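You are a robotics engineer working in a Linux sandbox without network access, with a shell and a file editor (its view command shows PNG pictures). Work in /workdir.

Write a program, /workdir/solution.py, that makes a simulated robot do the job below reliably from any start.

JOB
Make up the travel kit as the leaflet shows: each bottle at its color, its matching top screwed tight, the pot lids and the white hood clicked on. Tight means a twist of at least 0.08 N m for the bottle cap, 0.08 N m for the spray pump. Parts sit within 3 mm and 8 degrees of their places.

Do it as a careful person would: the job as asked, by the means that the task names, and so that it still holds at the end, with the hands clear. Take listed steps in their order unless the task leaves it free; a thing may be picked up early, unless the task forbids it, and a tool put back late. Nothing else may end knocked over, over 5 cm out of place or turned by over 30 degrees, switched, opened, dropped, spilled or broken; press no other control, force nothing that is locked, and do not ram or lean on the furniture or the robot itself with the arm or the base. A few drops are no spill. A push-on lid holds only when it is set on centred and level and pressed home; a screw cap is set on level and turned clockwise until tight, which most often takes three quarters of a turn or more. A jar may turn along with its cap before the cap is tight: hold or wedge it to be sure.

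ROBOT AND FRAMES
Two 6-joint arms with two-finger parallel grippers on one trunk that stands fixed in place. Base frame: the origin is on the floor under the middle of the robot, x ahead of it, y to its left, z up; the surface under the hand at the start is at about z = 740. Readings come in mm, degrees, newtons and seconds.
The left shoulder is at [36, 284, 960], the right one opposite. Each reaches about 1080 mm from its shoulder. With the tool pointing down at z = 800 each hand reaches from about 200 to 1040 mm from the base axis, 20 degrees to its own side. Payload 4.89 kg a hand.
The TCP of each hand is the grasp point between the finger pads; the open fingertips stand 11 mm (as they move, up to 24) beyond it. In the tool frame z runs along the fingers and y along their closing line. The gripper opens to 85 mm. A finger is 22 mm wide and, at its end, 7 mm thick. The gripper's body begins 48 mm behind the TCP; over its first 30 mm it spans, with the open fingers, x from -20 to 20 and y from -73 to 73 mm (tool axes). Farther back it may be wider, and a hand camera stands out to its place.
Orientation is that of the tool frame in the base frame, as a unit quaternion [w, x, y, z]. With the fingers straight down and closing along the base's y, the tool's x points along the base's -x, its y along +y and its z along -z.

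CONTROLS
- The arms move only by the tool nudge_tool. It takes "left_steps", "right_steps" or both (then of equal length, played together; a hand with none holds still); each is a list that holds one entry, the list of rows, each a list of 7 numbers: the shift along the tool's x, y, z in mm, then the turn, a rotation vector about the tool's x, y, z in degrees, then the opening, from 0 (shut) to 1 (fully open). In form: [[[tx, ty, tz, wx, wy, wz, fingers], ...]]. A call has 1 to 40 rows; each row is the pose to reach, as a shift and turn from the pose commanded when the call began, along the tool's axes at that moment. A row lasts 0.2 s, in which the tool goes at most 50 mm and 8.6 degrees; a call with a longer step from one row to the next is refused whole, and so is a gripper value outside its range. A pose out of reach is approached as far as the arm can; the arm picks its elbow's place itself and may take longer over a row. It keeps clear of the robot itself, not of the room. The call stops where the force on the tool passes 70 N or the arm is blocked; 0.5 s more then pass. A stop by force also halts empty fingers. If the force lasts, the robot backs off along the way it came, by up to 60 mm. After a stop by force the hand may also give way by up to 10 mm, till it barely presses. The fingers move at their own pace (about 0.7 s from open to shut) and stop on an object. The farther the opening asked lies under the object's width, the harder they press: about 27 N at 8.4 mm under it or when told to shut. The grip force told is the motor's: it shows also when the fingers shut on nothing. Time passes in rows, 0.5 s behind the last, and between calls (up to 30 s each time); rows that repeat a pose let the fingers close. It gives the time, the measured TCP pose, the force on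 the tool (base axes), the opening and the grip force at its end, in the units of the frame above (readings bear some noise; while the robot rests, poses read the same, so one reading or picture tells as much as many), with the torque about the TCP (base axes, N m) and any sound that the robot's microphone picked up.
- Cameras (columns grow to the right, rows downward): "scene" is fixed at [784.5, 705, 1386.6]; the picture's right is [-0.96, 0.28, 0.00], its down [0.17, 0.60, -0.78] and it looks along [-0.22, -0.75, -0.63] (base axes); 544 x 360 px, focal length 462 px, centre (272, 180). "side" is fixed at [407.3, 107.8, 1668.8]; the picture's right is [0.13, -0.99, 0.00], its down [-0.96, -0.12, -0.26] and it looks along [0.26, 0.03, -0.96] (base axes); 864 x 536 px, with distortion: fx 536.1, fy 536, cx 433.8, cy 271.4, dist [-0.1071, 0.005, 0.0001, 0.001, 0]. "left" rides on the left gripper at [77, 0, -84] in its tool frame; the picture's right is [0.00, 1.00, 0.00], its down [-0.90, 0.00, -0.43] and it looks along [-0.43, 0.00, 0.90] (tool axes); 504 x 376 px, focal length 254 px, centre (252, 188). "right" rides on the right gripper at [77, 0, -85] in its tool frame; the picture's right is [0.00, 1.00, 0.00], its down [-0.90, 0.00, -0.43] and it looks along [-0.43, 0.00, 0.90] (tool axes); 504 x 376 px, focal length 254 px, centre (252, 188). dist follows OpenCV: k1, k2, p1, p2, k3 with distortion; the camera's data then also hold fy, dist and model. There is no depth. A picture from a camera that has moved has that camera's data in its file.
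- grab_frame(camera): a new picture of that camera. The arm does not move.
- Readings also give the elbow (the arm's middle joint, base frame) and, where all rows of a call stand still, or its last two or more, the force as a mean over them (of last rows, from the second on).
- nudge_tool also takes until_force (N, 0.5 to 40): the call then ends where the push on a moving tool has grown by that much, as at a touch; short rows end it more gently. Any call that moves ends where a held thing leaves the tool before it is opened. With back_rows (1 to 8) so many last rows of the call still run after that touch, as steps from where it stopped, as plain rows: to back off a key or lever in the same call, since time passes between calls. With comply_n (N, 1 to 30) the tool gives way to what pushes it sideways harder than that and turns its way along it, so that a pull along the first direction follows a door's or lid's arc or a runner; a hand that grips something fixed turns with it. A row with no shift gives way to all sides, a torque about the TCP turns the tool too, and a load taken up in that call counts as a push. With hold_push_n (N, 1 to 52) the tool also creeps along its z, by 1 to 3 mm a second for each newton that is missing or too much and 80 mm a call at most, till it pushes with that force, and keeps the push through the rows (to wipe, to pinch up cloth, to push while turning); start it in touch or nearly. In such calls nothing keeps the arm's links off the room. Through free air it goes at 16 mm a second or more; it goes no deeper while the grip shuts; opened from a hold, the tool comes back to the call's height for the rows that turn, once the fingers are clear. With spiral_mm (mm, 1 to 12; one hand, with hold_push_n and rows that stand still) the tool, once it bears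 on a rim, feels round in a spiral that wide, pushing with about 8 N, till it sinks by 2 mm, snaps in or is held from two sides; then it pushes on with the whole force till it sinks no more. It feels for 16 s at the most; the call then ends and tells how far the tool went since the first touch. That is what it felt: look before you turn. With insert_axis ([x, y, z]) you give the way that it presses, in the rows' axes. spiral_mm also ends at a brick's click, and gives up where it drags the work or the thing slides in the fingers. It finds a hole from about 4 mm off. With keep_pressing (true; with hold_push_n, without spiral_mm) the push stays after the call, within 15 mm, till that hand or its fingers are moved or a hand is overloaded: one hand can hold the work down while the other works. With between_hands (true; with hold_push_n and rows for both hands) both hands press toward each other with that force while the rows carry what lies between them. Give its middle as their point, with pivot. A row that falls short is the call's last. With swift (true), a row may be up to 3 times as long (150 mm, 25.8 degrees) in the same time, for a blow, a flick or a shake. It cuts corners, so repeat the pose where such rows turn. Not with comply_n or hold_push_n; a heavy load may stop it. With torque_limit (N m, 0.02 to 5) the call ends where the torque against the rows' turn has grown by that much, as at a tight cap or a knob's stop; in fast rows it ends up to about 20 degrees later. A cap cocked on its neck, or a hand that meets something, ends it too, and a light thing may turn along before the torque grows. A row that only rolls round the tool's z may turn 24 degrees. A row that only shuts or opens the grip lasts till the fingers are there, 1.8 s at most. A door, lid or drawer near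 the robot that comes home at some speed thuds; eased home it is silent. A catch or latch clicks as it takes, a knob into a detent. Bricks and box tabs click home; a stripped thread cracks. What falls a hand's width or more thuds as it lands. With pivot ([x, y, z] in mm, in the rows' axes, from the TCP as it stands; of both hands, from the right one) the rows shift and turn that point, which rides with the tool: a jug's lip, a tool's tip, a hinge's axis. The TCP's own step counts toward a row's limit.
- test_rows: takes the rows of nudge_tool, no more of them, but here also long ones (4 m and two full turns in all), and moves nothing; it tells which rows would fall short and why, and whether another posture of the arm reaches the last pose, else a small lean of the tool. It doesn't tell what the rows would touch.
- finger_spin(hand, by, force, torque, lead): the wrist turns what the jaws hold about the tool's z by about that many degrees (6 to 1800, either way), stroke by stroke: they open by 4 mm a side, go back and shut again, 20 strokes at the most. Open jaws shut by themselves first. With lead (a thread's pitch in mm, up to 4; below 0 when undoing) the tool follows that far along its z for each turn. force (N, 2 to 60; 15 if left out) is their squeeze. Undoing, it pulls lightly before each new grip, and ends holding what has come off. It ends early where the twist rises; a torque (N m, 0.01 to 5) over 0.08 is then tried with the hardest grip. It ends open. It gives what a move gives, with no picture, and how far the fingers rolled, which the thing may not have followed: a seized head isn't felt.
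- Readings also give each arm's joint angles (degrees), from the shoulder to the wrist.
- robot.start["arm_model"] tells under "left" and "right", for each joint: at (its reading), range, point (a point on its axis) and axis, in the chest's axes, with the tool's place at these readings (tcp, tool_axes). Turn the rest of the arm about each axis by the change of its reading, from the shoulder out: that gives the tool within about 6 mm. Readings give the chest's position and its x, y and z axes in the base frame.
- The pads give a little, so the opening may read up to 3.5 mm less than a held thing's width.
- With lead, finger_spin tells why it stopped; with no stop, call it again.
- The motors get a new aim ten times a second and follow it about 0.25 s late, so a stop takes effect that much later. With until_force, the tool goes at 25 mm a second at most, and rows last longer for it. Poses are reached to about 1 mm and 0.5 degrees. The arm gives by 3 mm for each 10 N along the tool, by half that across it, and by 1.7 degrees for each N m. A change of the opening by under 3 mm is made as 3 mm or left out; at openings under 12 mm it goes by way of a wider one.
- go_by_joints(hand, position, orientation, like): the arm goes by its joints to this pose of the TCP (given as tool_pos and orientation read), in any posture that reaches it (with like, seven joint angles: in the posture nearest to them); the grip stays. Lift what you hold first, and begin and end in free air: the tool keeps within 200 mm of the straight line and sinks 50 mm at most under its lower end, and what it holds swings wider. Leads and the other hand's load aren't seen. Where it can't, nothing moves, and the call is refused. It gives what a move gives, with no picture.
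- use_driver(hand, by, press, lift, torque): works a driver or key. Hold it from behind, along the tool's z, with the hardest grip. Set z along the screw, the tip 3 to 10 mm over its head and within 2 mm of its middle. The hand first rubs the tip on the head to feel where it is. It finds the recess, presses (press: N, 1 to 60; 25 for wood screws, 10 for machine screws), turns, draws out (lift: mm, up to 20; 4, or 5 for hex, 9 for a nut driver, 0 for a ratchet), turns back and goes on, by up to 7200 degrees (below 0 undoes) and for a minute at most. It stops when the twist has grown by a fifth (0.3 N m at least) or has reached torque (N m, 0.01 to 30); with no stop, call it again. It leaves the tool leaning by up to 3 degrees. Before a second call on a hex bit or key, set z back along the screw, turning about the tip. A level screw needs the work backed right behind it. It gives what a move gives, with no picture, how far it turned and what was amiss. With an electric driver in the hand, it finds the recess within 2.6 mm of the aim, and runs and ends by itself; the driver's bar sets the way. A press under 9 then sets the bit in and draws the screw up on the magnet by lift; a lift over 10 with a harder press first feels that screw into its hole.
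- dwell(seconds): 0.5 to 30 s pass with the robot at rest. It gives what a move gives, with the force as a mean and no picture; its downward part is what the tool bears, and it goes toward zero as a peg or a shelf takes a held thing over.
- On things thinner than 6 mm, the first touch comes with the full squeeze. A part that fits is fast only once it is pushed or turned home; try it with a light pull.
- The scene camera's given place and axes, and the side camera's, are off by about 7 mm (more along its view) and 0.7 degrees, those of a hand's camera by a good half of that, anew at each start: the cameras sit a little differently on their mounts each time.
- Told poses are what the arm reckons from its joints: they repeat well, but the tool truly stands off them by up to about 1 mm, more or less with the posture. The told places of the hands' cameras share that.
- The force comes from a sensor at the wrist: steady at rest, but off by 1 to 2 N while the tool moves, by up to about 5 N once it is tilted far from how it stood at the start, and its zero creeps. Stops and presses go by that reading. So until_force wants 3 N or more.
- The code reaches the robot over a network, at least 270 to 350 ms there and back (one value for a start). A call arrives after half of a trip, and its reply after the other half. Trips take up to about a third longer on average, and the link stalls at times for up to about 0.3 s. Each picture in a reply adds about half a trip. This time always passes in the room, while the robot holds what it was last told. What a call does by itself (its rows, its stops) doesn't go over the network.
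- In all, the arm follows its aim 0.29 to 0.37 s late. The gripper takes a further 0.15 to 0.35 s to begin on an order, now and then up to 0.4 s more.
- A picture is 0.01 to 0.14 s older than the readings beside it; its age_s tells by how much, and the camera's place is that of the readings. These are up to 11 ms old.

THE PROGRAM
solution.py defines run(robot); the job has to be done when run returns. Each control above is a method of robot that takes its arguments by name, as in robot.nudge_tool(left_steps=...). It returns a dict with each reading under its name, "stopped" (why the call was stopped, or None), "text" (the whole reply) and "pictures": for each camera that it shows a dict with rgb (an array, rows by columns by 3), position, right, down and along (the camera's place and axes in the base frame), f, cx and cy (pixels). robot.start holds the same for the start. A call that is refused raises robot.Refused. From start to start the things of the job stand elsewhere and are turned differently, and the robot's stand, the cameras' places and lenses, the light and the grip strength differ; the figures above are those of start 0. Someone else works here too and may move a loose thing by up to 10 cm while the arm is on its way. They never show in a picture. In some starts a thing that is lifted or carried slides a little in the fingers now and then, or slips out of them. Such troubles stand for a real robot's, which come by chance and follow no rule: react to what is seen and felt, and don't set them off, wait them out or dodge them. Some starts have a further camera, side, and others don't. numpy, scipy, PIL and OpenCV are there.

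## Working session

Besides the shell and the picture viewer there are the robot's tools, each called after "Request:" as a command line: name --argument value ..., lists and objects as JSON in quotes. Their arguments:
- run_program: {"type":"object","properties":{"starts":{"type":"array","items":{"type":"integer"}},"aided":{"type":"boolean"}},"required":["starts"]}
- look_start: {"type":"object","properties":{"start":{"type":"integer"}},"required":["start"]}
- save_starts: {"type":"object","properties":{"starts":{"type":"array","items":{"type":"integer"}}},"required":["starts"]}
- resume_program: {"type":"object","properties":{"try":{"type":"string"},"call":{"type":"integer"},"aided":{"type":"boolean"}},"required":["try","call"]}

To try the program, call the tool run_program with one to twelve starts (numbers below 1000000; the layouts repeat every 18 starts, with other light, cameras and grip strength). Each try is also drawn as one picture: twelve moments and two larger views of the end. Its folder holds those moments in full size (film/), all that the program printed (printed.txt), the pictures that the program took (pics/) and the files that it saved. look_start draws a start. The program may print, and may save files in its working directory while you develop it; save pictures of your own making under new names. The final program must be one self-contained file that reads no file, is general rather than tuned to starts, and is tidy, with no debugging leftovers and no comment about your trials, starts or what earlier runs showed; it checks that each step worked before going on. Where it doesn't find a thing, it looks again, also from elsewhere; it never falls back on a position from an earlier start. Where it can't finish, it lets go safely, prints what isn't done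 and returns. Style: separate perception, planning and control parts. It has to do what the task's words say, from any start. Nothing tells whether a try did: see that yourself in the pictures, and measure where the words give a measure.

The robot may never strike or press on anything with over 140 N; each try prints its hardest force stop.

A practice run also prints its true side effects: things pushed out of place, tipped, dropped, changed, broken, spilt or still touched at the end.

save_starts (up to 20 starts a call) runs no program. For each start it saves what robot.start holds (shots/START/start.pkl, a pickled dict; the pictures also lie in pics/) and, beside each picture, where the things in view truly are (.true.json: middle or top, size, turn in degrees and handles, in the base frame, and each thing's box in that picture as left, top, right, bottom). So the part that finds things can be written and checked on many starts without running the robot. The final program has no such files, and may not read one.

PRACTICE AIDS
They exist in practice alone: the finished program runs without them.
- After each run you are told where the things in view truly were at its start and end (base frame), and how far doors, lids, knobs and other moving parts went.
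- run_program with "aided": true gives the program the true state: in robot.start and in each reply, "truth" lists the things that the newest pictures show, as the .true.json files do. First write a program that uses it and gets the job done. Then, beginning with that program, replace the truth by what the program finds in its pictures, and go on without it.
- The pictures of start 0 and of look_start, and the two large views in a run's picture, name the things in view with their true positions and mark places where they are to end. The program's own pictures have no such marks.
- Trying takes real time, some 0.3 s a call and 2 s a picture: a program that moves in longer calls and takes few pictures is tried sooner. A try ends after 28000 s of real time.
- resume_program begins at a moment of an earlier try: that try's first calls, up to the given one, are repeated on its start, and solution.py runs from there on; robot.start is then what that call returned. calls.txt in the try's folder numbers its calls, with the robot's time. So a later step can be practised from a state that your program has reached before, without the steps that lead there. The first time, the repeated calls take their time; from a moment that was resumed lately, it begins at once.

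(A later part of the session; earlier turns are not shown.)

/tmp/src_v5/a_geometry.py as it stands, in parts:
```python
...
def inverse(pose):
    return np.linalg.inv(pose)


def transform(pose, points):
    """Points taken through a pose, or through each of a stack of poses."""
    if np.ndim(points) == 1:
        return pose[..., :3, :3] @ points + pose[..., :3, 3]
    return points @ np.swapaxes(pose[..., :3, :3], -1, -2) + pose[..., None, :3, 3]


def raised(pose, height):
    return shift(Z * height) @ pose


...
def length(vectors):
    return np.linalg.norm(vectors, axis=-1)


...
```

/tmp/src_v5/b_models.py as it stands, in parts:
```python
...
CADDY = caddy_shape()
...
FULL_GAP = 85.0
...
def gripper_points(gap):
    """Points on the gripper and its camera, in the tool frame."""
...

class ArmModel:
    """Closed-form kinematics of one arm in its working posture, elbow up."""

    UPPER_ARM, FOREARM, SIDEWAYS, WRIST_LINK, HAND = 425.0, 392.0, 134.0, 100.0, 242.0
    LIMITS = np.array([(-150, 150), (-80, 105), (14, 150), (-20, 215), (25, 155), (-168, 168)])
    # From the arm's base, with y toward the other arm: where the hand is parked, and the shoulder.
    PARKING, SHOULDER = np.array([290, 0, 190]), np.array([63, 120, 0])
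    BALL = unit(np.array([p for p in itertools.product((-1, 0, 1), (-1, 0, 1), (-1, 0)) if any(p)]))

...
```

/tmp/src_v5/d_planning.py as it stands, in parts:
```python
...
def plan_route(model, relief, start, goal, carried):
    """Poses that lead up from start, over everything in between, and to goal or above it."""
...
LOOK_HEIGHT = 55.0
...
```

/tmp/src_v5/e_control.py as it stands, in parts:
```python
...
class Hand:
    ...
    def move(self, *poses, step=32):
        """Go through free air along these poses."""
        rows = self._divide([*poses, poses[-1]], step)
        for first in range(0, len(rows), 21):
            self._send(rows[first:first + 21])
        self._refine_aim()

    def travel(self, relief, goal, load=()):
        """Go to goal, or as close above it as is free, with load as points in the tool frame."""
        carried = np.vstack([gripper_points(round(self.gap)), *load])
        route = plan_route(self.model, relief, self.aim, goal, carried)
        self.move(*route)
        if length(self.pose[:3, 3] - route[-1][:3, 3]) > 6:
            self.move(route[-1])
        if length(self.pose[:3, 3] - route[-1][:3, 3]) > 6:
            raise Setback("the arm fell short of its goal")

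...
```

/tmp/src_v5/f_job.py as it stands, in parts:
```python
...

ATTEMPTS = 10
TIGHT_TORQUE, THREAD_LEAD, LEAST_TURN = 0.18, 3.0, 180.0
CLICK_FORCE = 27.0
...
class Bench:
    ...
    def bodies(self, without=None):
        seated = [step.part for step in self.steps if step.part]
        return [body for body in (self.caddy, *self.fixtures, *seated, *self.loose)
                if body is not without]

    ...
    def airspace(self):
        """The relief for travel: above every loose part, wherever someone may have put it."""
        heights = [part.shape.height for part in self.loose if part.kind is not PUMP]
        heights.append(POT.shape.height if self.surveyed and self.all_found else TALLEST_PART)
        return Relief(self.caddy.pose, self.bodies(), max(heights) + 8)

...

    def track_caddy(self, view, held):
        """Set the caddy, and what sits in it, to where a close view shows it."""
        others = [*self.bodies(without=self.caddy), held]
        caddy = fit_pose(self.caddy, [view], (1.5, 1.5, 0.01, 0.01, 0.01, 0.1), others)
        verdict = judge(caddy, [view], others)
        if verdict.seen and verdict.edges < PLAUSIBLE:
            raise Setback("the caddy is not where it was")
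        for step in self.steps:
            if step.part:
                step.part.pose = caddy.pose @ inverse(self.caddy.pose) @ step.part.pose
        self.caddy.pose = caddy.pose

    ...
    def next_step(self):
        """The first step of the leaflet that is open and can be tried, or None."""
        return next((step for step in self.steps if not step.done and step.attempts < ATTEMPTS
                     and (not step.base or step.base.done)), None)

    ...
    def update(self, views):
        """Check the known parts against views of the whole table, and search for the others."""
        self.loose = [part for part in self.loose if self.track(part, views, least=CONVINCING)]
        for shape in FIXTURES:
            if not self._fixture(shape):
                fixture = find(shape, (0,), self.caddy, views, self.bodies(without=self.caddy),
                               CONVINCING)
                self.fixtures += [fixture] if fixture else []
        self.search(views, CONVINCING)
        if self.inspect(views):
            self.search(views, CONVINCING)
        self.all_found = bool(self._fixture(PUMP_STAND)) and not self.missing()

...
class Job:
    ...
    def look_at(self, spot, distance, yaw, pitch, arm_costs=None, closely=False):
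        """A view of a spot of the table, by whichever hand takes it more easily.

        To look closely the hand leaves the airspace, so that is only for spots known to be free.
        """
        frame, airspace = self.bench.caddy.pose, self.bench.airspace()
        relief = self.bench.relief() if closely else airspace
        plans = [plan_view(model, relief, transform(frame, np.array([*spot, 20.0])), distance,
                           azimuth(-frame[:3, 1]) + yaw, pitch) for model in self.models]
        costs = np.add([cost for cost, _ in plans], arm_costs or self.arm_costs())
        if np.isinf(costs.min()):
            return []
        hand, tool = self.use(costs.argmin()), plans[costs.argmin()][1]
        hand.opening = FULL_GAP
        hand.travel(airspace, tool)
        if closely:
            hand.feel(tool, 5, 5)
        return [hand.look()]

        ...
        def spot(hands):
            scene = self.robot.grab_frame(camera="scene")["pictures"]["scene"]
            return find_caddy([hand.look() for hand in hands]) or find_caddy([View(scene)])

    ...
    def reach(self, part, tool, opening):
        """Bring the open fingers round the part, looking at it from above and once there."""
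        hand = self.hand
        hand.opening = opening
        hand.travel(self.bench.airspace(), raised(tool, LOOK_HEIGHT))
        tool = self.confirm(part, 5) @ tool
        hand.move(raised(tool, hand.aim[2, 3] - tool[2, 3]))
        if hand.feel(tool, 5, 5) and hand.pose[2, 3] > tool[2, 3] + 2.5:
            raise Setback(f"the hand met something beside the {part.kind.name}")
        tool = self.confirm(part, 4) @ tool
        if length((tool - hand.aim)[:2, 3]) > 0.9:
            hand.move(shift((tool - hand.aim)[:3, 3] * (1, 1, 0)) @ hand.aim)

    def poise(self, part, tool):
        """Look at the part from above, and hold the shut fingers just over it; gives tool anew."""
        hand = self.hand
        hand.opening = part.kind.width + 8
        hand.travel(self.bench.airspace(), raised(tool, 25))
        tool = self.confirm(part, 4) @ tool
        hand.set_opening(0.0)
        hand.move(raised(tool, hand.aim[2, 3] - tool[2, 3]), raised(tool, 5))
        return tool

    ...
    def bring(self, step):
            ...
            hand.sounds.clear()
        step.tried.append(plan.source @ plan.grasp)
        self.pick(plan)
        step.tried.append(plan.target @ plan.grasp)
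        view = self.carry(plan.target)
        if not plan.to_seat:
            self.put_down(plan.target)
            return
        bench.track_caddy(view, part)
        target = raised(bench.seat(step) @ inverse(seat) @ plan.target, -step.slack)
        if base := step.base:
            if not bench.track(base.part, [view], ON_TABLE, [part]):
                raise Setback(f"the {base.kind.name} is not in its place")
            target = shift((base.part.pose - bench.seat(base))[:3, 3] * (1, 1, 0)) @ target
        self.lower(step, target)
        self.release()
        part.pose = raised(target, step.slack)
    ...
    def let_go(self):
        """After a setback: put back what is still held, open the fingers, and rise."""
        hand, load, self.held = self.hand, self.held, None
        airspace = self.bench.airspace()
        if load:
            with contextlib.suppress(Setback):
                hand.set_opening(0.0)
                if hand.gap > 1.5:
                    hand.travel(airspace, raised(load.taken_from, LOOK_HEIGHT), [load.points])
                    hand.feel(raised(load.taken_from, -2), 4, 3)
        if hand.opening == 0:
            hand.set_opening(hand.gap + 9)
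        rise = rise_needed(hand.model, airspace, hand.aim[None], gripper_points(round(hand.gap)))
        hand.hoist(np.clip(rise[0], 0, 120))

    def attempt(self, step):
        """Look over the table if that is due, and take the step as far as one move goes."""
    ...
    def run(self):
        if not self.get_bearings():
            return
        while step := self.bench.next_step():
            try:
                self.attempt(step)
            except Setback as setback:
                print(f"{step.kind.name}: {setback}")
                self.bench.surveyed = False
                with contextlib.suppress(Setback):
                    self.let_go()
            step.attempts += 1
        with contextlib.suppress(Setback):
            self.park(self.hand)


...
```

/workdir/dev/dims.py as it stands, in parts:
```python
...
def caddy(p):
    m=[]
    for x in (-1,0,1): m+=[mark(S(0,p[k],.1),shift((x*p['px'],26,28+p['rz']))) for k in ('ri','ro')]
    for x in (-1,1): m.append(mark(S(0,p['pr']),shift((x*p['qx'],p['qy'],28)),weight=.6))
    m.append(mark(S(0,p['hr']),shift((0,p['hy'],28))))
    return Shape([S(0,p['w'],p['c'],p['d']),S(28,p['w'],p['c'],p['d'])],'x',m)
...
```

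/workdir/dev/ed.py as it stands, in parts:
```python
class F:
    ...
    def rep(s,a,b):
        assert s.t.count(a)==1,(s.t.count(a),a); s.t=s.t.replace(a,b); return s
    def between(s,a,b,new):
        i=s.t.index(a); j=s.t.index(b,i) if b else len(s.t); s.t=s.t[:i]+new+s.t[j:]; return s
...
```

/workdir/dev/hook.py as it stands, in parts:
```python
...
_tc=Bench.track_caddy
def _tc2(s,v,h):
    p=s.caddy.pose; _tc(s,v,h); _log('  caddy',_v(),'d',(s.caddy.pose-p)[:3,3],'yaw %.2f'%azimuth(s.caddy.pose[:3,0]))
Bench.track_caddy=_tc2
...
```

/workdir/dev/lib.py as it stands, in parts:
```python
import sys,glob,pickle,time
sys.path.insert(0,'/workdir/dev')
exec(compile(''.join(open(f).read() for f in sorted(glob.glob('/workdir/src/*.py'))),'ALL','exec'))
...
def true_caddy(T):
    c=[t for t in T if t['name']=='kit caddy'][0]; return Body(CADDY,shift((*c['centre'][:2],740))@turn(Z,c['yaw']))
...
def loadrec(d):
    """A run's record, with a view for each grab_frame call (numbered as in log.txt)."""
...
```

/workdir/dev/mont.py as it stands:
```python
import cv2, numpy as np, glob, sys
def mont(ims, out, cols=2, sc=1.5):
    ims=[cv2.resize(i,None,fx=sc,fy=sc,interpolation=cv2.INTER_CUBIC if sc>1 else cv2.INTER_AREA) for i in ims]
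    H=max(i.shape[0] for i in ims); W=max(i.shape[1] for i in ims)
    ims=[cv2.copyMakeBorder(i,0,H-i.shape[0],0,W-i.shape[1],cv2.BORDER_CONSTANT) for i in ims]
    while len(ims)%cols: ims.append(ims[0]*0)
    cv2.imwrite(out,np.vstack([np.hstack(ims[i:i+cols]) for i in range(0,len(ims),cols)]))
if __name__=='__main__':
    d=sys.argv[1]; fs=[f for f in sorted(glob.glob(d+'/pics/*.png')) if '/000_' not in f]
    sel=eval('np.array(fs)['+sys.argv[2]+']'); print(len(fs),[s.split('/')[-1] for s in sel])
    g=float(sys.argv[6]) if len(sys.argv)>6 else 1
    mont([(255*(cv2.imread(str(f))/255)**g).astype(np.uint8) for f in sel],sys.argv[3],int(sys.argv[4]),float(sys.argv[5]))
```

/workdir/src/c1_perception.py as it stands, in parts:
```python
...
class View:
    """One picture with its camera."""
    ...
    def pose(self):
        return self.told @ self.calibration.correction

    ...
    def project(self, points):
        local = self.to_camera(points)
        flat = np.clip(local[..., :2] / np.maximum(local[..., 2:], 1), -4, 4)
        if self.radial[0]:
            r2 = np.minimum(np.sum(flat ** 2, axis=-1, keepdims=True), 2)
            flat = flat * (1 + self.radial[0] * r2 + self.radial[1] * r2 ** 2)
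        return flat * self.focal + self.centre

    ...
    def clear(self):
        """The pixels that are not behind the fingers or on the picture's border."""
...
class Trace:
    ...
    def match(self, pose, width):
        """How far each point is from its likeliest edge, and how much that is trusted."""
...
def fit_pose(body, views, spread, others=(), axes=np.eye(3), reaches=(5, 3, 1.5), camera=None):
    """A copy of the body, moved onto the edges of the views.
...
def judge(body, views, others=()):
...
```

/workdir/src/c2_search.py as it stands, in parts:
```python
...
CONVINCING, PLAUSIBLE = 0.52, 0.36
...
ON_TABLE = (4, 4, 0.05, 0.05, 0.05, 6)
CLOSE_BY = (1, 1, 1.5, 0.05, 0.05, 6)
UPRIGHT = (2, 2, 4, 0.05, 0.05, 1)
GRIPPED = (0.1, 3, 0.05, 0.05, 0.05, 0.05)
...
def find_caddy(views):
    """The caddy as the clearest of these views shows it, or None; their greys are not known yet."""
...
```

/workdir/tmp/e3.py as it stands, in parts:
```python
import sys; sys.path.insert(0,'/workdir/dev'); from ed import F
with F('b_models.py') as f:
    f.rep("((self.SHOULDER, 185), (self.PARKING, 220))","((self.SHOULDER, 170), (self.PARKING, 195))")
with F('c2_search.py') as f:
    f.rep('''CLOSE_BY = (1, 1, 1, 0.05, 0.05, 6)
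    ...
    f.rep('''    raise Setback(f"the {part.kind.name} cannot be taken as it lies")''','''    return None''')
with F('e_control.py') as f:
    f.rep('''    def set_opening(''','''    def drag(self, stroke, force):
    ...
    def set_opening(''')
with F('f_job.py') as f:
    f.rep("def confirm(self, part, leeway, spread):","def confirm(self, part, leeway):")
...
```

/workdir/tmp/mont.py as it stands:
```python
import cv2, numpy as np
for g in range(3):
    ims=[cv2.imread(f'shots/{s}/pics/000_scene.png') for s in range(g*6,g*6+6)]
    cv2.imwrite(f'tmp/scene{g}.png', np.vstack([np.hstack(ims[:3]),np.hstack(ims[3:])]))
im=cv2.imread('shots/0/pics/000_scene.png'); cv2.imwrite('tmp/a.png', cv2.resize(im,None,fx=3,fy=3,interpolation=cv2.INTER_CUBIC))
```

```bash
cd /workdir; python3 - <<'E'
import sys; sys.path.insert(0,'/workdir/dev')
from ed import F
with F('b_models.py') as f:
    f.rep('''class ArmModel:''','''def swept_points(gap):
    """Points on the gripper at all openings up to gap, in the tool frame."""
    return np.vstack([gripper_points(round(gap * part)) for part in (0, 0.5, 1)])


class ArmModel:''')
with F('e_control.py') as f:
    f.between('    def travel(self','        self.move(*route)','''    def travel(self, relief, goal, opening=None, load=()):
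        """Go to goal, or as close above it as is free, with load as points in the tool frame.

        The fingers take a new opening on the way, once they have risen clear.
        """
        carried = np.vstack([swept_points(max(self.gap, opening or 0)), *load])
        route = plan_route(self.model, relief, self.aim, goal, carried)
        if opening:
            if abs(opening - self.gap) > 3 and route[0][2, 3] > self.aim[2, 3] + 25:
                self.move(route[0])
            self.opening = opening
''')
with F('f_job.py') as f:
    f.rep('''        hand.opening = FULL_GAP
        hand.travel(airspace, tool)
''','''        hand.travel(airspace, tool, FULL_GAP)
''')
    f.rep('''        hand.opening = opening
        hand.travel(self.bench.airspace(), raised(tool, LOOK_HEIGHT))
''','''        hand.travel(self.bench.airspace(), raised(tool, LOOK_HEIGHT), opening)
''')
    f.rep('''        hand.opening = part.kind.width + 8
        hand.travel(self.bench.airspace(), raised(tool, 25))
''','''        hand.travel(self.bench.airspace(), raised(tool, 25), part.kind.width + 8)
''')
    f.rep('''        hand.travel(self.bench.airspace(),
                    raised(target @ inverse(load.in_hand), LOOK_HEIGHT + 15), [load.points])
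''','''        hand.travel(self.bench.airspace(), raised(target @ inverse(load.in_hand), LOOK_HEIGHT + 15),
                    load=load.points)
''')
    f.rep("raised(load.taken_from, LOOK_HEIGHT), [load.points])","raised(load.taken_from, LOOK_HEIGHT), load=load.points)")
E
grep -n "travel" dev/*.py | head; cat > tmp/spot2.py <<'E'
exec(open('/workdir/dev/lib.py').read())
D=pickle.load(open('/workdir/tmp/spot.pkl','rb'))
n=0
for s,(P,T) in sorted(D.items())[int(sys.argv[1])::2]:
    c=true_caddy(T)
    for i,(h,p,tool,gap) in enumerate(P[:5]):
        v=View(p,None,tool,gap); im=np.array(p['rgb']); px=v.project(transform(c.pose,CADDY.corners*1.1)).astype(np.int32)
        cv2.fillConvexPoly(im,cv2.convexHull(px),(128,128,128)); q=dict(p); q['rgb']=im
        v=View(q,None,tool,gap); f=find_caddy([v]); n+=1
        if f is not None: print(s,i,h,'false',length(f.pose[:3,3]-c.pose[:3,3]),judge(f,[v]))
print(n)
E
export OMP_NUM_THREADS=1; (python3 tmp/spot2.py 0 > tmp/spot0.txt 2>&1 &  python3 tmp/spot2.py 1 > tmp/spot1.txt 2>&1; wait); cat tmp/spot0.txt; echo; cat tmp/spot1.txt
```

```text
dev/rec1.py:16:    hands[0].travel(rel,plan_parking(hands[0].model,rel))
dev/rec1.py:22:                h.travel(rel,tool); out.append(dict(h.look(),side=h.side,tag='cal',truth=truth[-1]))
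dev/rec1.py:27:                h.travel(rel,tool); out.append(dict(h.look(),side=h.side,tag='survey',truth=truth[-1]))
dev/rec1.py:29:        h.travel(rel,plan_parking(h.model,rel))
dev/sim.py:10:    c=[np.array(t['centre']) for t in T if t['name']=='kit caddy'] or [np.array(t['centre'])-(139.4,-139.4,0) for t in T if t['name']=='travel kit leaflet']
115

110
```

```bash
cd /workdir; cat > tmp/cadscore.py <<'E'
exec(open('/workdir/dev/lib.py').read())
import re
for d in sorted(glob.glob('/workdir/runs/0[23][089]_start*'))[-26:]:
    n=d.split('/')[-1]
    if n=='030_start125': continue
    try: st,rec,V,caddy=loadrec(n)
    except Exception as e: print(n,e); continue
    out=[]
    for l in open(d+'/log.txt'):
        m=re.match(r'\[(\d+) \d+\] survey \d+s (\d+)',l)
        if m and len(out)<6:
            k=[i for i in V if i<=int(m[1])][-int(m[2]):]; vs=[V[i] for i in k]
            a=judge(caddy,vs); f=fit_pose(caddy,vs,(5,5,.01,.01,.01,3),reaches=(9,5,3,1.5)); b=judge(f,vs)
            out.append('%.2f/%.2f s%.1f d%.1f'%(a.edges,b.edges,b.seen,length(f.pose[:3,3]-caddy.pose[:3,3])))
    print(n,' | '.join(out))
E
OMP_NUM_THREADS=1 python3 tmp/cadscore.py
```

```text
028_start102 0.76/0.76 s4.3 d0.2 | 0.47/0.64 s4.2 d1.5 | 0.47/0.64 s4.2 d1.5 | 0.44/0.65 s4.2 d1.6 | 0.41/0.49 s4.3 d1.1 | 0.50/0.58 s4.2 d1.0
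028_start112 0.75/0.82 s4.5 d0.6
028_start113 0.80/0.82 s4.3 d0.3
028_start114 0.84/0.84 s4.5 d0.0
028_start115 0.85/0.85 s4.5 d0.1
028_start116 0.80/0.86 s4.1 d0.6 | 0.46/0.51 s4.1 d0.7
028_start117 0.84/0.87 s4.4 d0.3
028_start118 0.82/0.83 s4.5 d0.2
029_start102 0.77/0.77 s4.4 d0.2 | 0.50/0.58 s4.4 d1.0 | 0.47/0.53 s4.4 d0.8 | 0.52/0.52 s4.4 d0.3 | 0.53/0.54 s4.5 d0.3
029_start113 0.84/0.85 s4.3 d0.3
029_start117 0.88/0.88 s4.4 d0.1 | 0.54/0.58 s4.4 d0.4
029_start119 0.86/0.88 s4.5 d0.4 | 0.50/0.55 s4.3 d0.5
029_start120 0.76/0.76 s4.5 d0.2
029_start121 0.75/0.76 s4.5 d0.3 | 0.72/0.73 s7.3 d0.2 | 0.72/0.73 s7.3 d0.2
030_start122 0.85/0.87 s4.3 d0.3
030_start123 0.81/0.81 s4.4 d0.2 | 0.42/0.51 s4.5 d1.1
030_start124 0.87/0.88 s4.4 d0.2
030_start126 0.87/0.87 s4.1 d0.1 | 0.45/0.52 s4.1 d1.0
030_start127 0.84/0.84 s4.1 d0.1 | 0.50/0.54 s4.1 d0.7 | 0.51/0.53 s4.1 d0.3
030_start128 0.84/0.84 s4.5 d0.1 | 0.84/0.84 s4.5 d0.1
030_start129 0.85/0.86 s4.5 d0.3 | 0.49/0.54 s4.4 d0.5 | 0.10/0.12 s4.4 d1.3 | 0.10/0.12 s4.4 d1.3 | 0.11/0.11 s7.8 d0.7 | 0.11/0.11 s7.8 d0.7
030_start130 0.78/0.78 s4.4 d0.1
030_start131 0.76/0.76 s4.5 d0.1
030_start132 0.81/0.84 s4.4 d0.5 | 0.79/0.84 s4.4 d0.6 | 0.47/0.50 s4.4 d0.5
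030_start133 0.79/0.80 s4.4 d0.4
```

```bash
cd /workdir; python3 - <<'E'
import sys; sys.path.insert(0,'/workdir/dev')
from ed import F
with F('c2_search.py') as f:
    f.rep('''CLOSE_BY = (1, 1, 1.5, 0.05, 0.05, 6)
''','''NUDGED = (1.5, 1.5, 0.01, 0.01, 0.01, 0.1)
CLOSE_BY = (1, 1, 1.5, 0.05, 0.05, 6)
''')
with F('f_job.py') as f:
    f.between('    def track_caddy(','        if verdict.seen and','''    def track_caddy(self, views, spread, reaches, hidden_by=()):
        """Set the caddy, and what sits in it, to where the views show it."""
        others = [*self.bodies(without=self.caddy), *hidden_by]
        caddy = fit_pose(self.caddy, views, spread, others, reaches=reaches)
        verdict = judge(caddy, views, others)
''')
    f.rep('''        """Check the known parts against views of the whole table, and search for the others."""
''','''        """Check the known things against views of the whole table, and search for the others."""
        if judge(self.caddy, views, self.bodies(without=self.caddy)).edges < CONVINCING:
            self.track_caddy(views, (5, 5, 0.01, 0.01, 0.01, 3), (9, 5, 3, 1.5))
''')
    f.rep("bench.track_caddy(view, part)","bench.track_caddy([view], NUDGED, (5, 3, 1.5), [part])")
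    f.rep("ATTEMPTS = 10\n","ATTEMPTS, MOST_SETBACKS = 10, 30\n")
    f.rep('''        while step := self.bench.next_step():
            try:
                self.attempt(step)
            except Setback as setback:
                print(f"{step.kind.name}: {setback}")
''','''        setbacks = 0
        while (step := self.bench.next_step()) and setbacks < MOST_SETBACKS:
            try:
                self.attempt(step)
            except Setback as setback:
                print(f"{step.kind.name}: {setback}")
                setbacks += 1
''')
s=open('dev/hook.py').read()
s=s.replace("def _tc2(s,v,h):\n    p=s.caddy.pose; _tc(s,v,h);","def _tc2(s,*a):\n    p=s.caddy.pose; _tc(s,*a);")
open('dev/hook.py','w').write(s)
E
python3 dev/build.py dev/hook.py; python3 -c "
import ast;ast.parse(open('/workdir/solution.py').read())"; awk 'length>100' src/*.py; cat dev/sim.py | head -80
```

```text
"""Planning-only trial of all layouts, with random drops."""
exec(open('/workdir/dev/lib.py').read())
import json,collections
def layout(n,flip=False):
    T={}
    for f in glob.glob(f'/workdir/shots/{n}/pics/*.true.json'):
        d=json.load(open(f)); d=d if isinstance(d,list) else d.get('things',d)
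        for t in d: T[(t['name'],tuple(t['centre']))]=t
    T=list(T.values()); st=pickle.load(open(f'/workdir/shots/{n}/start.pkl','rb'))
    c=[np.array(t['centre']) for t in T if t['name']=='kit caddy'] or [np.array(t['centre'])-(139.4,-139.4,0) for t in T if t['name']=='travel kit leaflet']
    b=Bench(); F=shift((*c[0][:2],740))@turn(Z,-135); b.caddy=Body(CADDY,F)
    b.fixtures=[Body(s,F@shift(p)) for s,p in ((PUMP_STAND,(198,51,0)),(FUNNEL_STAND,(-205,-34.5,0)),(TRAY,(-303,20,0)))]
    caps=list(CAPS.values())
    for t in T:
        if t['name'] in NAMES:
            p=true_body(t,caps.pop() if t['name']=='bottle cap' else None)
            if flip and p.kind is PUMP and p.tilt>45: p.pose=turned_about(p.pose,p.centre,Z*180)
            b.loose.append(p)
    return b,[ArmModel(s,st) for s in ('left','right')]
def drop(b,part,rng,reach=70):
    c0=part.centre
    for _ in range(500):
        tilt=rng.choice(part.kind.tilts); R=turn(Z,rng.uniform(0,360))@turn(X,tilt)@shift(-part.shape.middle)
        xy=c0[:2]+rng.normal(size=2)*reach/2
        pose=shift((*xy,740-transform(R,part.shape.corners)[:,2].min()))@R
        pts=transform(pose,part.shape.coarse_skin); loc=transform(inverse(b.caddy.pose),pts)
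        if loc[:,1].min()<-214 or loc[:,0].max()>232 or (loc[:,1]-loc[:,2]/1.96).max()>100: continue
        if any(o.shape.contains(transform(inverse(o.pose),pts),-0.5).any() for o in b.bodies(part)+[Body(FENCE,b.caddy.pose)]): continue
        part.pose=pose; return
def describe(b,p): return '%s at %s tilt %.0f az %.0f'%(p.kind.name,transform(inverse(b.caddy.pose),p.centre).round(),p.tilt,azimuth((inverse(b.caddy.pose)@p.pose)[:3,2]))
def solve(b,models,step,part,log):
    pf=lambda p:GraspPlanner(models,[0,0],b.caddy.pose,b.bodies(),p)
    for k in range(7):
        try: plan=plan_move(pf(part),raised(b.seat(step),step.slack),b.loose)
        except Setback as e: log.append('FAIL'); return False
        if not plan: log.append('FAIL'); return False
        tipz=transform(plan.grasp,Z*fingertip(plan.width))
        plan.part.pose=plan.target
        log.append('%s%.1f'%('' if plan.to_seat else ('st%.0f/%.0f:'%(part.tilt,plan.width) if plan.part is part else 'aside:'),plan.cost)+('(%.0f,%.0f,%.0f)'%(tipz[0],tipz[2],angle_between(plan.grasp[:3,2],-Z)) if VERB else ''))
        if plan.to_seat: return True
    log.append('LOOP'); return False
VERB=False
def trial(n,flip,rng=None,which=None):
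    b,models=layout(n,flip); out=[]
    for i,step in enumerate(b.steps):
        part=min((p for p in b.loose if p.kind is step.kind),key=lambda p:length(p.centre-b.seat(step)[:3,3])); log=[]
        if which is None: solve(b,models,step,part,log); out.append(' '.join(log))
        elif i==which:
            drop(b,part,rng); d=describe(b,part); t0=time.time(); ok=solve(b,models,step,part,log)
            return ok,'L%d %s: %s %.0fs'%(n,d,' '.join(log),time.time()-t0),part.kind.name
        b.loose.remove(part); part.pose=b.seat(step); step.part=part
    return out
if __name__=='__main__':
    if sys.argv[1]=='all':
        for n in range(18):
            VERB=n<2; t0=time.time(); print(n,' | '.join(trial(n,0)),'%.0fs'%(time.time()-t0),flush=True)
    else:
        rng=np.random.default_rng(int(sys.argv[1])); cnt=collections.Counter(); tot=collections.Counter()
        for k in range(int(sys.argv[2])):
            ok,txt,name=trial(rng.integers(18),0,rng,k%12); tot[name]+=1
            if not ok: cnt[name]+=1; print(txt,flush=True)
        print(dict(cnt),sum(cnt.values()),'of',sum(tot.values()))
```

Request:
run_program --starts '[125,129,134,135,136,137,138,139,140,141]' --aided true

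```text
start 125: the program ran to its end; ended at 863 s after 304 calls; force stops 0; side effects: none; picture: runs/031_start125/film.png
truly, at the start (base frame, mm): square shampoo bottle middle [802.0, 38.0, 779.0], turned -119.0 degrees; square lotion bottle middle [680.0, 83.0, 779.0], turned 54.0 degrees; square spray bottle middle [737.0, 23.0, 779.0], turned -145.0 degrees; little pot middle [654.0, 150.0, 753.0], turned 144.0 degrees; little pot middle [544.0, 110.0, 753.0], turned -138.0 degrees; little funnel middle [568.0, 34.0, 762.0], turned 144.0 degrees; bottle cap middle [452.0, -220.0, 748.0], turned 50.0 degrees; bottle cap middle [520.0, -152.0, 748.0], turned 112.0 degrees; spray pump middle [411.0, -100.0, 753.0], turned -52.0 degrees; pump hood middle [546.0, -191.0, 752.0], turned -130.0 degrees; pot lid middle [463.0, -20.0, 746.0], turned 2.0 degrees; pot lid middle [364.0, -36.0, 746.0], turned -5.0 degrees; filter cap middle [912.0, 236.0, 884.0], turned -70.0 degrees; blow-dryer body middle [960.0, 254.0, 813.0], turned -70.0 degrees; scrap tray middle [841.0, 123.0, 753.0], turned -135.0 degrees; travel kit leaflet middle [752.0, -216.0, 873.0], turned -135.0 degrees
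truly, at the end (base frame, mm): square shampoo bottle middle [668.0, -56.0, 785.0], turned -45.0 degrees; square lotion bottle middle [630.0, -95.0, 785.0], turned -44.0 degrees; square spray bottle middle [592.0, -133.0, 785.0], turned -135.0 degrees; little pot middle [551.0, -93.0, 771.0], turned -4.0 degrees; little pot middle [628.0, -17.0, 771.0], turned 91.0 degrees; little funnel middle [590.0, -55.0, 775.0], turned -23.0 degrees; bottle cap middle [668.0, -56.0, 821.0], turned -142.0 degrees; bottle cap middle [630.0, -95.0, 821.0], turned -175.0 degrees; spray pump middle [592.0, -133.0, 804.0], turned 158.0 degrees; pump hood middle [592.0, -133.0, 842.0], turned 146.0 degrees; pot lid middle [628.0, -17.0, 784.0], turned 120.0 degrees; pot lid middle [551.0, -93.0, 784.0], turned -51.0 degrees
The travel kit is made up.
cpu 33

start 129: the program ran to its end; ended at 872 s after 311 calls; force stops 0; side effects: none; picture: runs/031_start129/film.png
truly, at the start (base frame, mm): square shampoo bottle middle [831.0, 3.0, 779.0], turned -140.0 degrees; square lotion bottle middle [670.0, 67.0, 779.0], turned -152.0 degrees; square spray bottle middle [751.0, -31.0, 779.0], turned -143.0 degrees; little pot middle [598.0, 2.0, 753.0], turned -132.0 degrees; little pot middle [565.0, 59.0, 753.0], turned 168.0 degrees; little funnel middle [786.0, 162.0, 762.0], turned 66.0 degrees; bottle cap middle [506.0, -5.0, 748.0], turned 90.0 degrees; bottle cap middle [590.0, -228.0, 748.0], turned -33.0 degrees; spray pump middle [544.0, -288.0, 788.0], turned -135.0 degrees; pump hood middle [526.0, -216.0, 752.0], turned -142.0 degrees; pot lid middle [532.0, -61.0, 746.0], turned 45.0 degrees; pot lid middle [474.0, -145.0, 746.0], turned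 111.0 degrees; travel kit leaflet middle [788.0, -252.0, 873.0], turned -135.0 degrees; kit caddy middle [648.0, -112.0, 754.0], turned -135.0 degrees; scrap tray middle [877.0, 88.0, 753.0], turned -135.0 degrees; filter cap middle [948.0, 201.0, 884.0], turned -70.0 degrees
truly, at the end (base frame, mm): square shampoo bottle middle [705.0, -92.0, 785.0], turned -136.0 degrees; square lotion bottle middle [666.0, -130.0, 785.0], turned -46.0 degrees; square spray bottle middle [629.0, -168.0, 785.0], turned -135.0 degrees; little pot middle [666.0, -52.0, 771.0], turned 88.0 degrees; little pot middle [590.0, -128.0, 771.0], turned 15.0 degrees; little funnel middle [628.0, -90.0, 775.0], turned 26.0 degrees; bottle cap middle [705.0, -92.0, 821.0], turned -72.0 degrees; bottle cap middle [666.0, -130.0, 821.0], turned -118.0 degrees; spray pump middle [629.0, -168.0, 804.0], turned -177.0 degrees; pump hood middle [629.0, -168.0, 842.0], turned 81.0 degrees; pot lid middle [666.0, -52.0, 784.0], turned -97.0 degrees; pot lid middle [590.0, -128.0, 784.0], turned -25.0 degrees
The travel kit is made up.
cpu 33

start 134: the program ran to its end; ended at 968 s after 337 calls; force stops 0; side effects: none; picture: runs/031_start134/film.png
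truly, at the start (base frame, mm): square shampoo bottle middle [840.0, 112.0, 779.0], turned -151.0 degrees; square lotion bottle middle [776.0, 42.0, 779.0], turned -171.0 degrees; square spray bottle middle [858.0, -53.0, 779.0], turned -134.0 degrees; little pot middle [764.0, 124.0, 753.0], turned -146.0 degrees; little pot middle [660.0, 31.0, 753.0], turned 64.0 degrees; little funnel middle [693.0, 96.0, 762.0], turned 154.0 degrees; bottle cap middle [454.0, -112.0, 748.0], turned -50.0 degrees; bottle cap middle [870.0, 14.0, 748.0], turned 99.0 degrees; spray pump middle [597.0, -27.0, 753.0], turned 141.0 degrees; pump hood middle [631.0, -199.0, 752.0], turned 15.0 degrees; pot lid middle [527.0, -64.0, 746.0], turned 65.0 degrees; pot lid middle [506.0, -140.0, 746.0], turned 71.0 degrees; travel kit leaflet middle [858.0, -252.0, 873.0], turned -135.0 degrees; kit caddy middle [719.0, -112.0, 754.0], turned -135.0 degrees
truly, at the end (base frame, mm): square shampoo bottle middle [776.0, -91.0, 785.0], turned -45.0 degrees; square lotion bottle middle [737.0, -130.0, 785.0], turned 134.0 degrees; square spray bottle middle [700.0, -168.0, 785.0], turned 134.0 degrees; little pot middle [661.0, -129.0, 771.0], turned 83.0 degrees; little pot middle [736.0, -53.0, 771.0], turned -174.0 degrees; little funnel middle [698.0, -90.0, 775.0], turned 11.0 degrees; bottle cap middle [776.0, -91.0, 821.0], turned 153.0 degrees; bottle cap middle [737.0, -130.0, 821.0], turned 122.0 degrees; spray pump middle [700.0, -168.0, 804.0], turned 155.0 degrees; pump hood middle [700.0, -168.0, 842.0], turned -70.0 degrees; pot lid middle [736.0, -53.0, 784.0], turned -173.0 degrees; pot lid middle [661.0, -129.0, 784.0], turned 15.0 degrees
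funnel: the funnel is not where it was
The travel kit is made up.
cpu 50

start 135: the program ran to its end; ended at 846 s after 321 calls; force stops 0; side effects: none; picture: runs/031_start135/film.png
truly, at the start (base frame, mm): square shampoo bottle middle [838.0, 136.0, 779.0], turned -131.0 degrees; square lotion bottle middle [787.0, 103.0, 779.0], turned -140.0 degrees; square spray bottle middle [817.0, 56.0, 779.0], turned -127.0 degrees; little pot middle [677.0, 130.0, 753.0], turned -179.0 degrees; little pot middle [592.0, 161.0, 753.0], turned -69.0 degrees; little funnel middle [741.0, 200.0, 762.0], turned 155.0 degrees; bottle cap middle [540.0, 14.0, 748.0], turned -73.0 degrees; bottle cap middle [504.0, 52.0, 748.0], turned 17.0 degrees; spray pump middle [566.0, -62.0, 753.0], turned 179.0 degrees; pump hood middle [617.0, -121.0, 752.0], turned -148.0 degrees; pot lid middle [582.0, 70.0, 746.0], turned -170.0 degrees; pot lid middle [450.0, -16.0, 746.0], turned 23.0 degrees; travel kit leaflet middle [813.0, -140.0, 873.0], turned -136.0 degrees; kit caddy middle [684.0, -6.0, 754.0], turned -135.0 degrees
truly, at the end (base frame, mm): square shampoo bottle middle [740.0, 13.0, 785.0], turned -46.0 degrees; square lotion bottle middle [702.0, -25.0, 785.0], turned -46.0 degrees; square spray bottle middle [664.0, -63.0, 785.0], turned -136.0 degrees; little pot middle [700.0, 52.0, 771.0], turned 27.0 degrees; little pot middle [625.0, -24.0, 771.0], turned -6.0 degrees; little funnel middle [662.0, 15.0, 775.0], turned -163.0 degrees; bottle cap middle [740.0, 13.0, 821.0], turned -30.0 degrees; bottle cap middle [702.0, -25.0, 821.0], turned 151.0 degrees; spray pump middle [664.0, -63.0, 804.0], turned 127.0 degrees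; pump hood middle [664.0, -63.0, 842.0], turned 122.0 degrees; pot lid middle [700.0, 52.0, 784.0], turned 98.0 degrees; pot lid middle [625.0, -24.0, 784.0], turned -46.0 degrees
yellow cap: the yellow cap is not where it was
The travel kit is made up.
cpu 49

start 136: the program ran to its end; ended at 899 s after 327 calls; force stops 0; side effects: none; picture: runs/031_start136/film.png
truly, at the start (base frame, mm): square shampoo bottle middle [764.0, 51.0, 779.0], turned 66.0 degrees; square lotion bottle middle [556.0, 40.0, 779.0], turned -52.0 degrees; square spray bottle middle [691.0, 35.0, 779.0], turned 47.0 degrees; little pot middle [639.0, 100.0, 753.0], turned -158.0 degrees; little pot middle [588.0, 144.0, 753.0], turned -33.0 degrees; little funnel middle [758.0, 180.0, 762.0], turned 162.0 degrees; bottle cap middle [489.0, -123.0, 748.0], turned -86.0 degrees; bottle cap middle [507.0, -42.0, 748.0], turned 178.0 degrees; spray pump middle [502.0, -188.0, 753.0], turned -134.0 degrees; pump hood middle [545.0, -187.0, 752.0], turned -126.0 degrees; pot lid middle [461.0, 22.0, 746.0], turned 84.0 degrees; pot lid middle [406.0, -107.0, 746.0], turned 88.0 degrees; travel kit leaflet middle [748.0, -225.0, 873.0], turned -135.0 degrees; kit caddy middle [613.0, -77.0, 754.0], turned -135.0 degrees; filter cap middle [912.0, 236.0, 884.0], turned -70.0 degrees; scrap tray middle [841.0, 123.0, 753.0], turned -135.0 degrees
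truly, at the end (base frame, mm): square shampoo bottle middle [669.0, -57.0, 785.0], turned 135.0 degrees; square lotion bottle middle [631.0, -96.0, 785.0], turned 135.0 degrees; square spray bottle middle [593.0, -133.0, 785.0], turned -136.0 degrees; little pot middle [630.0, -17.0, 771.0], turned 54.0 degrees; little pot middle [553.0, -93.0, 771.0], turned 39.0 degrees; little funnel middle [591.0, -55.0, 775.0], turned 99.0 degrees; bottle cap middle [669.0, -57.0, 821.0], turned 0.0 degrees; bottle cap middle [631.0, -96.0, 821.0], turned 173.0 degrees; spray pump middle [593.0, -133.0, 804.0], turned 163.0 degrees; pump hood middle [593.0, -133.0, 842.0], turned 140.0 degrees; pot lid middle [630.0, -17.0, 784.0], turned 16.0 degrees; pot lid middle [553.0, -93.0, 784.0], turned -30.0 degrees
The travel kit is made up.
cpu 35

start 137: the program ran to its end; ended at 881 s after 312 calls; force stops 0; side effects: none; picture: runs/031_start137/film.png
truly, at the start (base frame, mm): square shampoo bottle middle [864.0, -21.0, 779.0], turned -120.0 degrees; square lotion bottle middle [732.0, 47.0, 779.0], turned -72.0 degrees; square spray bottle middle [768.0, -16.0, 779.0], turned -104.0 degrees; little pot middle [681.0, 83.0, 753.0], turned 35.0 degrees; little pot middle [653.0, -6.0, 753.0], turned 154.0 degrees; little funnel middle [792.0, 123.0, 762.0], turned -167.0 degrees; bottle cap middle [481.0, -110.0, 748.0], turned 151.0 degrees; bottle cap middle [531.0, -220.0, 748.0], turned 78.0 degrees; spray pump middle [579.0, -323.0, 788.0], turned -135.0 degrees; pump hood middle [645.0, -286.0, 752.0], turned -136.0 degrees; pot lid middle [527.0, -70.0, 746.0], turned -94.0 degrees; pot lid middle [463.0, -184.0, 746.0], turned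 -148.0 degrees; travel kit leaflet middle [823.0, -287.0, 873.0], turned -135.0 degrees; kit caddy middle [684.0, -148.0, 754.0], turned -135.0 degrees
truly, at the end (base frame, mm): square shampoo bottle middle [740.0, -128.0, 785.0], turned -44.0 degrees; square lotion bottle middle [701.0, -166.0, 785.0], turned -136.0 degrees; square spray bottle middle [664.0, -204.0, 785.0], turned -45.0 degrees; little pot middle [624.0, -165.0, 771.0], turned -81.0 degrees; little pot middle [701.0, -88.0, 771.0], turned 143.0 degrees; little funnel middle [662.0, -126.0, 775.0], turned -119.0 degrees; bottle cap middle [740.0, -128.0, 821.0], turned 101.0 degrees; bottle cap middle [701.0, -166.0, 821.0], turned -98.0 degrees; spray pump middle [664.0, -204.0, 804.0], turned -50.0 degrees; pump hood middle [664.0, -204.0, 842.0], turned 177.0 degrees; pot lid middle [701.0, -88.0, 784.0], turned -125.0 degrees; pot lid middle [624.0, -165.0, 784.0], turned 148.0 degrees
The travel kit is made up.
cpu 35

start 138: the program ran to its end; ended at 1187 s after 439 calls; force stops 0; side effects: none; picture: runs/031_start138/film.png
truly, at the start (base frame, mm): square shampoo bottle middle [829.0, -19.0, 779.0], turned -35.0 degrees; square lotion bottle middle [723.0, -8.0, 779.0], turned 123.0 degrees; square spray bottle middle [784.0, -63.0, 779.0], turned -38.0 degrees; little pot middle [736.0, 95.0, 753.0], turned -156.0 degrees; little pot middle [632.0, -55.0, 753.0], turned -38.0 degrees; little funnel middle [799.0, 45.0, 762.0], turned 47.0 degrees; bottle cap middle [546.0, -230.0, 748.0], turned -61.0 degrees; bottle cap middle [666.0, 37.0, 748.0], turned -153.0 degrees; spray pump middle [618.0, -242.0, 753.0], turned -119.0 degrees; pump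 hood middle [648.0, -275.0, 752.0], turned -147.0 degrees; pot lid middle [495.0, -107.0, 746.0], turned -153.0 degrees; pot lid middle [447.0, -174.0, 746.0], turned -159.0 degrees; travel kit leaflet middle [821.0, -296.0, 873.0], turned -136.0 degrees; kit caddy middle [684.0, -148.0, 754.0], turned -135.0 degrees; filter cap middle [983.0, 165.0, 884.0], turned -70.0 degrees; lint basket middle [983.0, 165.0, 883.0], turned -135.0 degrees
truly, at the end (base frame, mm): square shampoo bottle middle [741.0, -127.0, 785.0], turned -135.0 degrees; square lotion bottle middle [702.0, -165.0, 785.0], turned -136.0 degrees; square spray bottle middle [665.0, -204.0, 785.0], turned -45.0 degrees; little pot middle [625.0, -164.0, 771.0], turned 23.0 degrees; little pot middle [702.0, -88.0, 771.0], turned 157.0 degrees; little funnel middle [663.0, -126.0, 775.0], turned -179.0 degrees; bottle cap middle [741.0, -127.0, 821.0], turned -82.0 degrees; bottle cap middle [702.0, -165.0, 821.0], turned 39.0 degrees; spray pump middle [665.0, -204.0, 804.0], turned 144.0 degrees; pump hood middle [665.0, -204.0, 842.0], turned -158.0 degrees; pot lid middle [702.0, -88.0, 784.0], turned 80.0 degrees; pot lid middle [625.0, -164.0, 784.0], turned 79.0 degrees
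hood: the hood stops 19 mm above its place
pot: stopped in row 7 (right hand): the held thing left the tool
The travel kit is made up.
cpu 47

start 139: the program ran to its end; ended at 848 s after 309 calls; force stops 0; side effects: none; picture: runs/031_start139/film.png
truly, at the start (base frame, mm): square shampoo bottle middle [721.0, 108.0, 779.0], turned -133.0 degrees; square lotion bottle middle [616.0, 96.0, 779.0], turned -149.0 degrees; square spray bottle middle [667.0, 48.0, 779.0], turned -127.0 degrees; little pot middle [546.0, 151.0, 753.0], turned -127.0 degrees; little pot middle [465.0, 109.0, 753.0], turned -124.0 degrees; little funnel middle [605.0, 270.0, 762.0], turned -172.0 degrees; bottle cap middle [454.0, -93.0, 748.0], turned 0.0 degrees; bottle cap middle [394.0, -32.0, 748.0], turned 27.0 degrees; spray pump middle [346.0, -110.0, 753.0], turned 169.0 degrees; pump hood middle [482.0, -144.0, 752.0], turned -134.0 degrees; pot lid middle [418.0, 40.0, 746.0], turned 163.0 degrees; pot lid middle [343.0, 15.0, 746.0], turned 68.0 degrees; filter cap middle [842.0, 307.0, 884.0], turned -70.0 degrees; lint basket middle [841.0, 307.0, 883.0], turned -135.0 degrees; blow-dryer body middle [889.0, 324.0, 813.0], turned -70.0 degrees; scrap tray middle [771.0, 194.0, 753.0], turned -135.0 degrees
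truly, at the end (base frame, mm): square shampoo bottle middle [598.0, 14.0, 785.0], turned -45.0 degrees; square lotion bottle middle [559.0, -25.0, 785.0], turned -45.0 degrees; square spray bottle middle [522.0, -63.0, 785.0], turned 45.0 degrees; little pot middle [559.0, 53.0, 771.0], turned 90.0 degrees; little pot middle [483.0, -23.0, 771.0], turned 69.0 degrees; little funnel middle [520.0, 16.0, 775.0], turned 110.0 degrees; bottle cap middle [598.0, 14.0, 821.0], turned 94.0 degrees; bottle cap middle [559.0, -25.0, 821.0], turned 152.0 degrees; spray pump middle [522.0, -63.0, 804.0], turned 86.0 degrees; pump hood middle [522.0, -63.0, 842.0], turned 143.0 degrees; pot lid middle [559.0, 53.0, 784.0], turned 20.0 degrees; pot lid middle [483.0, -23.0, 784.0], turned -28.0 degrees
The travel kit is made up.
cpu 37

start 140: the program ran to its end; ended at 807 s after 303 calls; force stops 0; side effects: none; picture: runs/031_start140/film.png
truly, at the start (base frame, mm): square shampoo bottle middle [745.0, 96.0, 779.0], turned -133.0 degrees; square lotion bottle middle [647.0, 78.0, 779.0], turned -147.0 degrees; square spray bottle middle [718.0, 21.0, 779.0], turned -151.0 degrees; little pot middle [622.0, 169.0, 753.0], turned -96.0 degrees; little pot middle [583.0, 105.0, 753.0], turned -98.0 degrees; little funnel middle [698.0, 128.0, 762.0], turned -135.0 degrees; bottle cap middle [386.0, -25.0, 748.0], turned -32.0 degrees; bottle cap middle [372.0, -76.0, 748.0], turned -138.0 degrees; spray pump middle [510.0, 145.0, 753.0], turned 146.0 degrees; pump hood middle [464.0, -152.0, 752.0], turned -111.0 degrees; pot lid middle [456.0, 37.0, 746.0], turned 56.0 degrees; pot lid middle [405.0, -129.0, 746.0], turned -19.0 degrees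; travel kit leaflet middle [717.0, -181.0, 873.0], turned -135.0 degrees; filter cap middle [877.0, 272.0, 884.0], turned -70.0 degrees; lint basket middle [877.0, 272.0, 883.0], turned -135.0 degrees; kit caddy middle [578.0, -42.0, 754.0], turned -135.0 degrees
truly, at the end (base frame, mm): square shampoo bottle middle [635.0, -21.0, 785.0], turned -135.0 degrees; square lotion bottle middle [596.0, -59.0, 785.0], turned 44.0 degrees; square spray bottle middle [558.0, -97.0, 785.0], turned 45.0 degrees; little pot middle [519.0, -57.0, 771.0], turned 138.0 degrees; little pot middle [594.0, 19.0, 771.0], turned 119.0 degrees; little funnel middle [557.0, -19.0, 775.0], turned 125.0 degrees; bottle cap middle [635.0, -21.0, 821.0], turned -139.0 degrees; bottle cap middle [596.0, -59.0, 821.0], turned 76.0 degrees; spray pump middle [558.0, -97.0, 804.0], turned -161.0 degrees; pump hood middle [558.0, -97.0, 842.0], turned -109.0 degrees; pot lid middle [594.0, 19.0, 784.0], turned -20.0 degrees; pot lid middle [519.0, -57.0, 785.0], turned -106.0 degrees
The travel kit is made up.
cpu 35

start 141: the program ran to its end; ended at 923 s after 355 calls; force stops 0; side effects: none; picture: runs/031_start141/film.png
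truly, at the start (base frame, mm): square shampoo bottle middle [811.0, 12.0, 779.0], turned -117.0 degrees; square lotion bottle middle [722.0, 61.0, 779.0], turned -39.0 degrees; square spray bottle middle [746.0, -19.0, 779.0], turned 168.0 degrees; little pot middle [643.0, 40.0, 753.0], turned -55.0 degrees; little pot middle [545.0, 31.0, 753.0], turned -159.0 degrees; little funnel middle [743.0, 138.0, 762.0], turned -160.0 degrees; bottle cap middle [422.0, -176.0, 748.0], turned 5.0 degrees; bottle cap middle [530.0, -203.0, 748.0], turned -161.0 degrees; spray pump middle [604.0, -31.0, 753.0], turned -70.0 degrees; pump hood middle [491.0, -159.0, 752.0], turned 116.0 degrees; pot lid middle [511.0, -99.0, 746.0], turned -123.0 degrees; pot lid middle [435.0, -84.0, 746.0], turned -44.0 degrees; travel kit leaflet middle [788.0, -252.0, 873.0], turned -135.0 degrees; kit caddy middle [648.0, -112.0, 754.0], turned -135.0 degrees
truly, at the end (base frame, mm): square shampoo bottle middle [706.0, -92.0, 785.0], turned -45.0 degrees; square lotion bottle middle [666.0, -130.0, 785.0], turned 45.0 degrees; square spray bottle middle [629.0, -168.0, 785.0], turned -44.0 degrees; little pot middle [666.0, -52.0, 771.0], turned 180.0 degrees; little pot middle [590.0, -129.0, 771.0], turned -113.0 degrees; little funnel middle [628.0, -91.0, 775.0], turned -7.0 degrees; bottle cap middle [706.0, -92.0, 821.0], turned -152.0 degrees; bottle cap middle [666.0, -130.0, 821.0], turned 29.0 degrees; spray pump middle [629.0, -168.0, 804.0], turned -136.0 degrees; pump hood middle [629.0, -168.0, 842.0], turned -53.0 degrees; pot lid middle [666.0, -52.0, 784.0], turned 77.0 degrees; pot lid middle [590.0, -129.0, 784.0], turned -153.0 degrees
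hood: the hood is not where it was
pot: stopped in row 14 (right hand): the held thing left the tool
The travel kit is made up.
cpu 45
```

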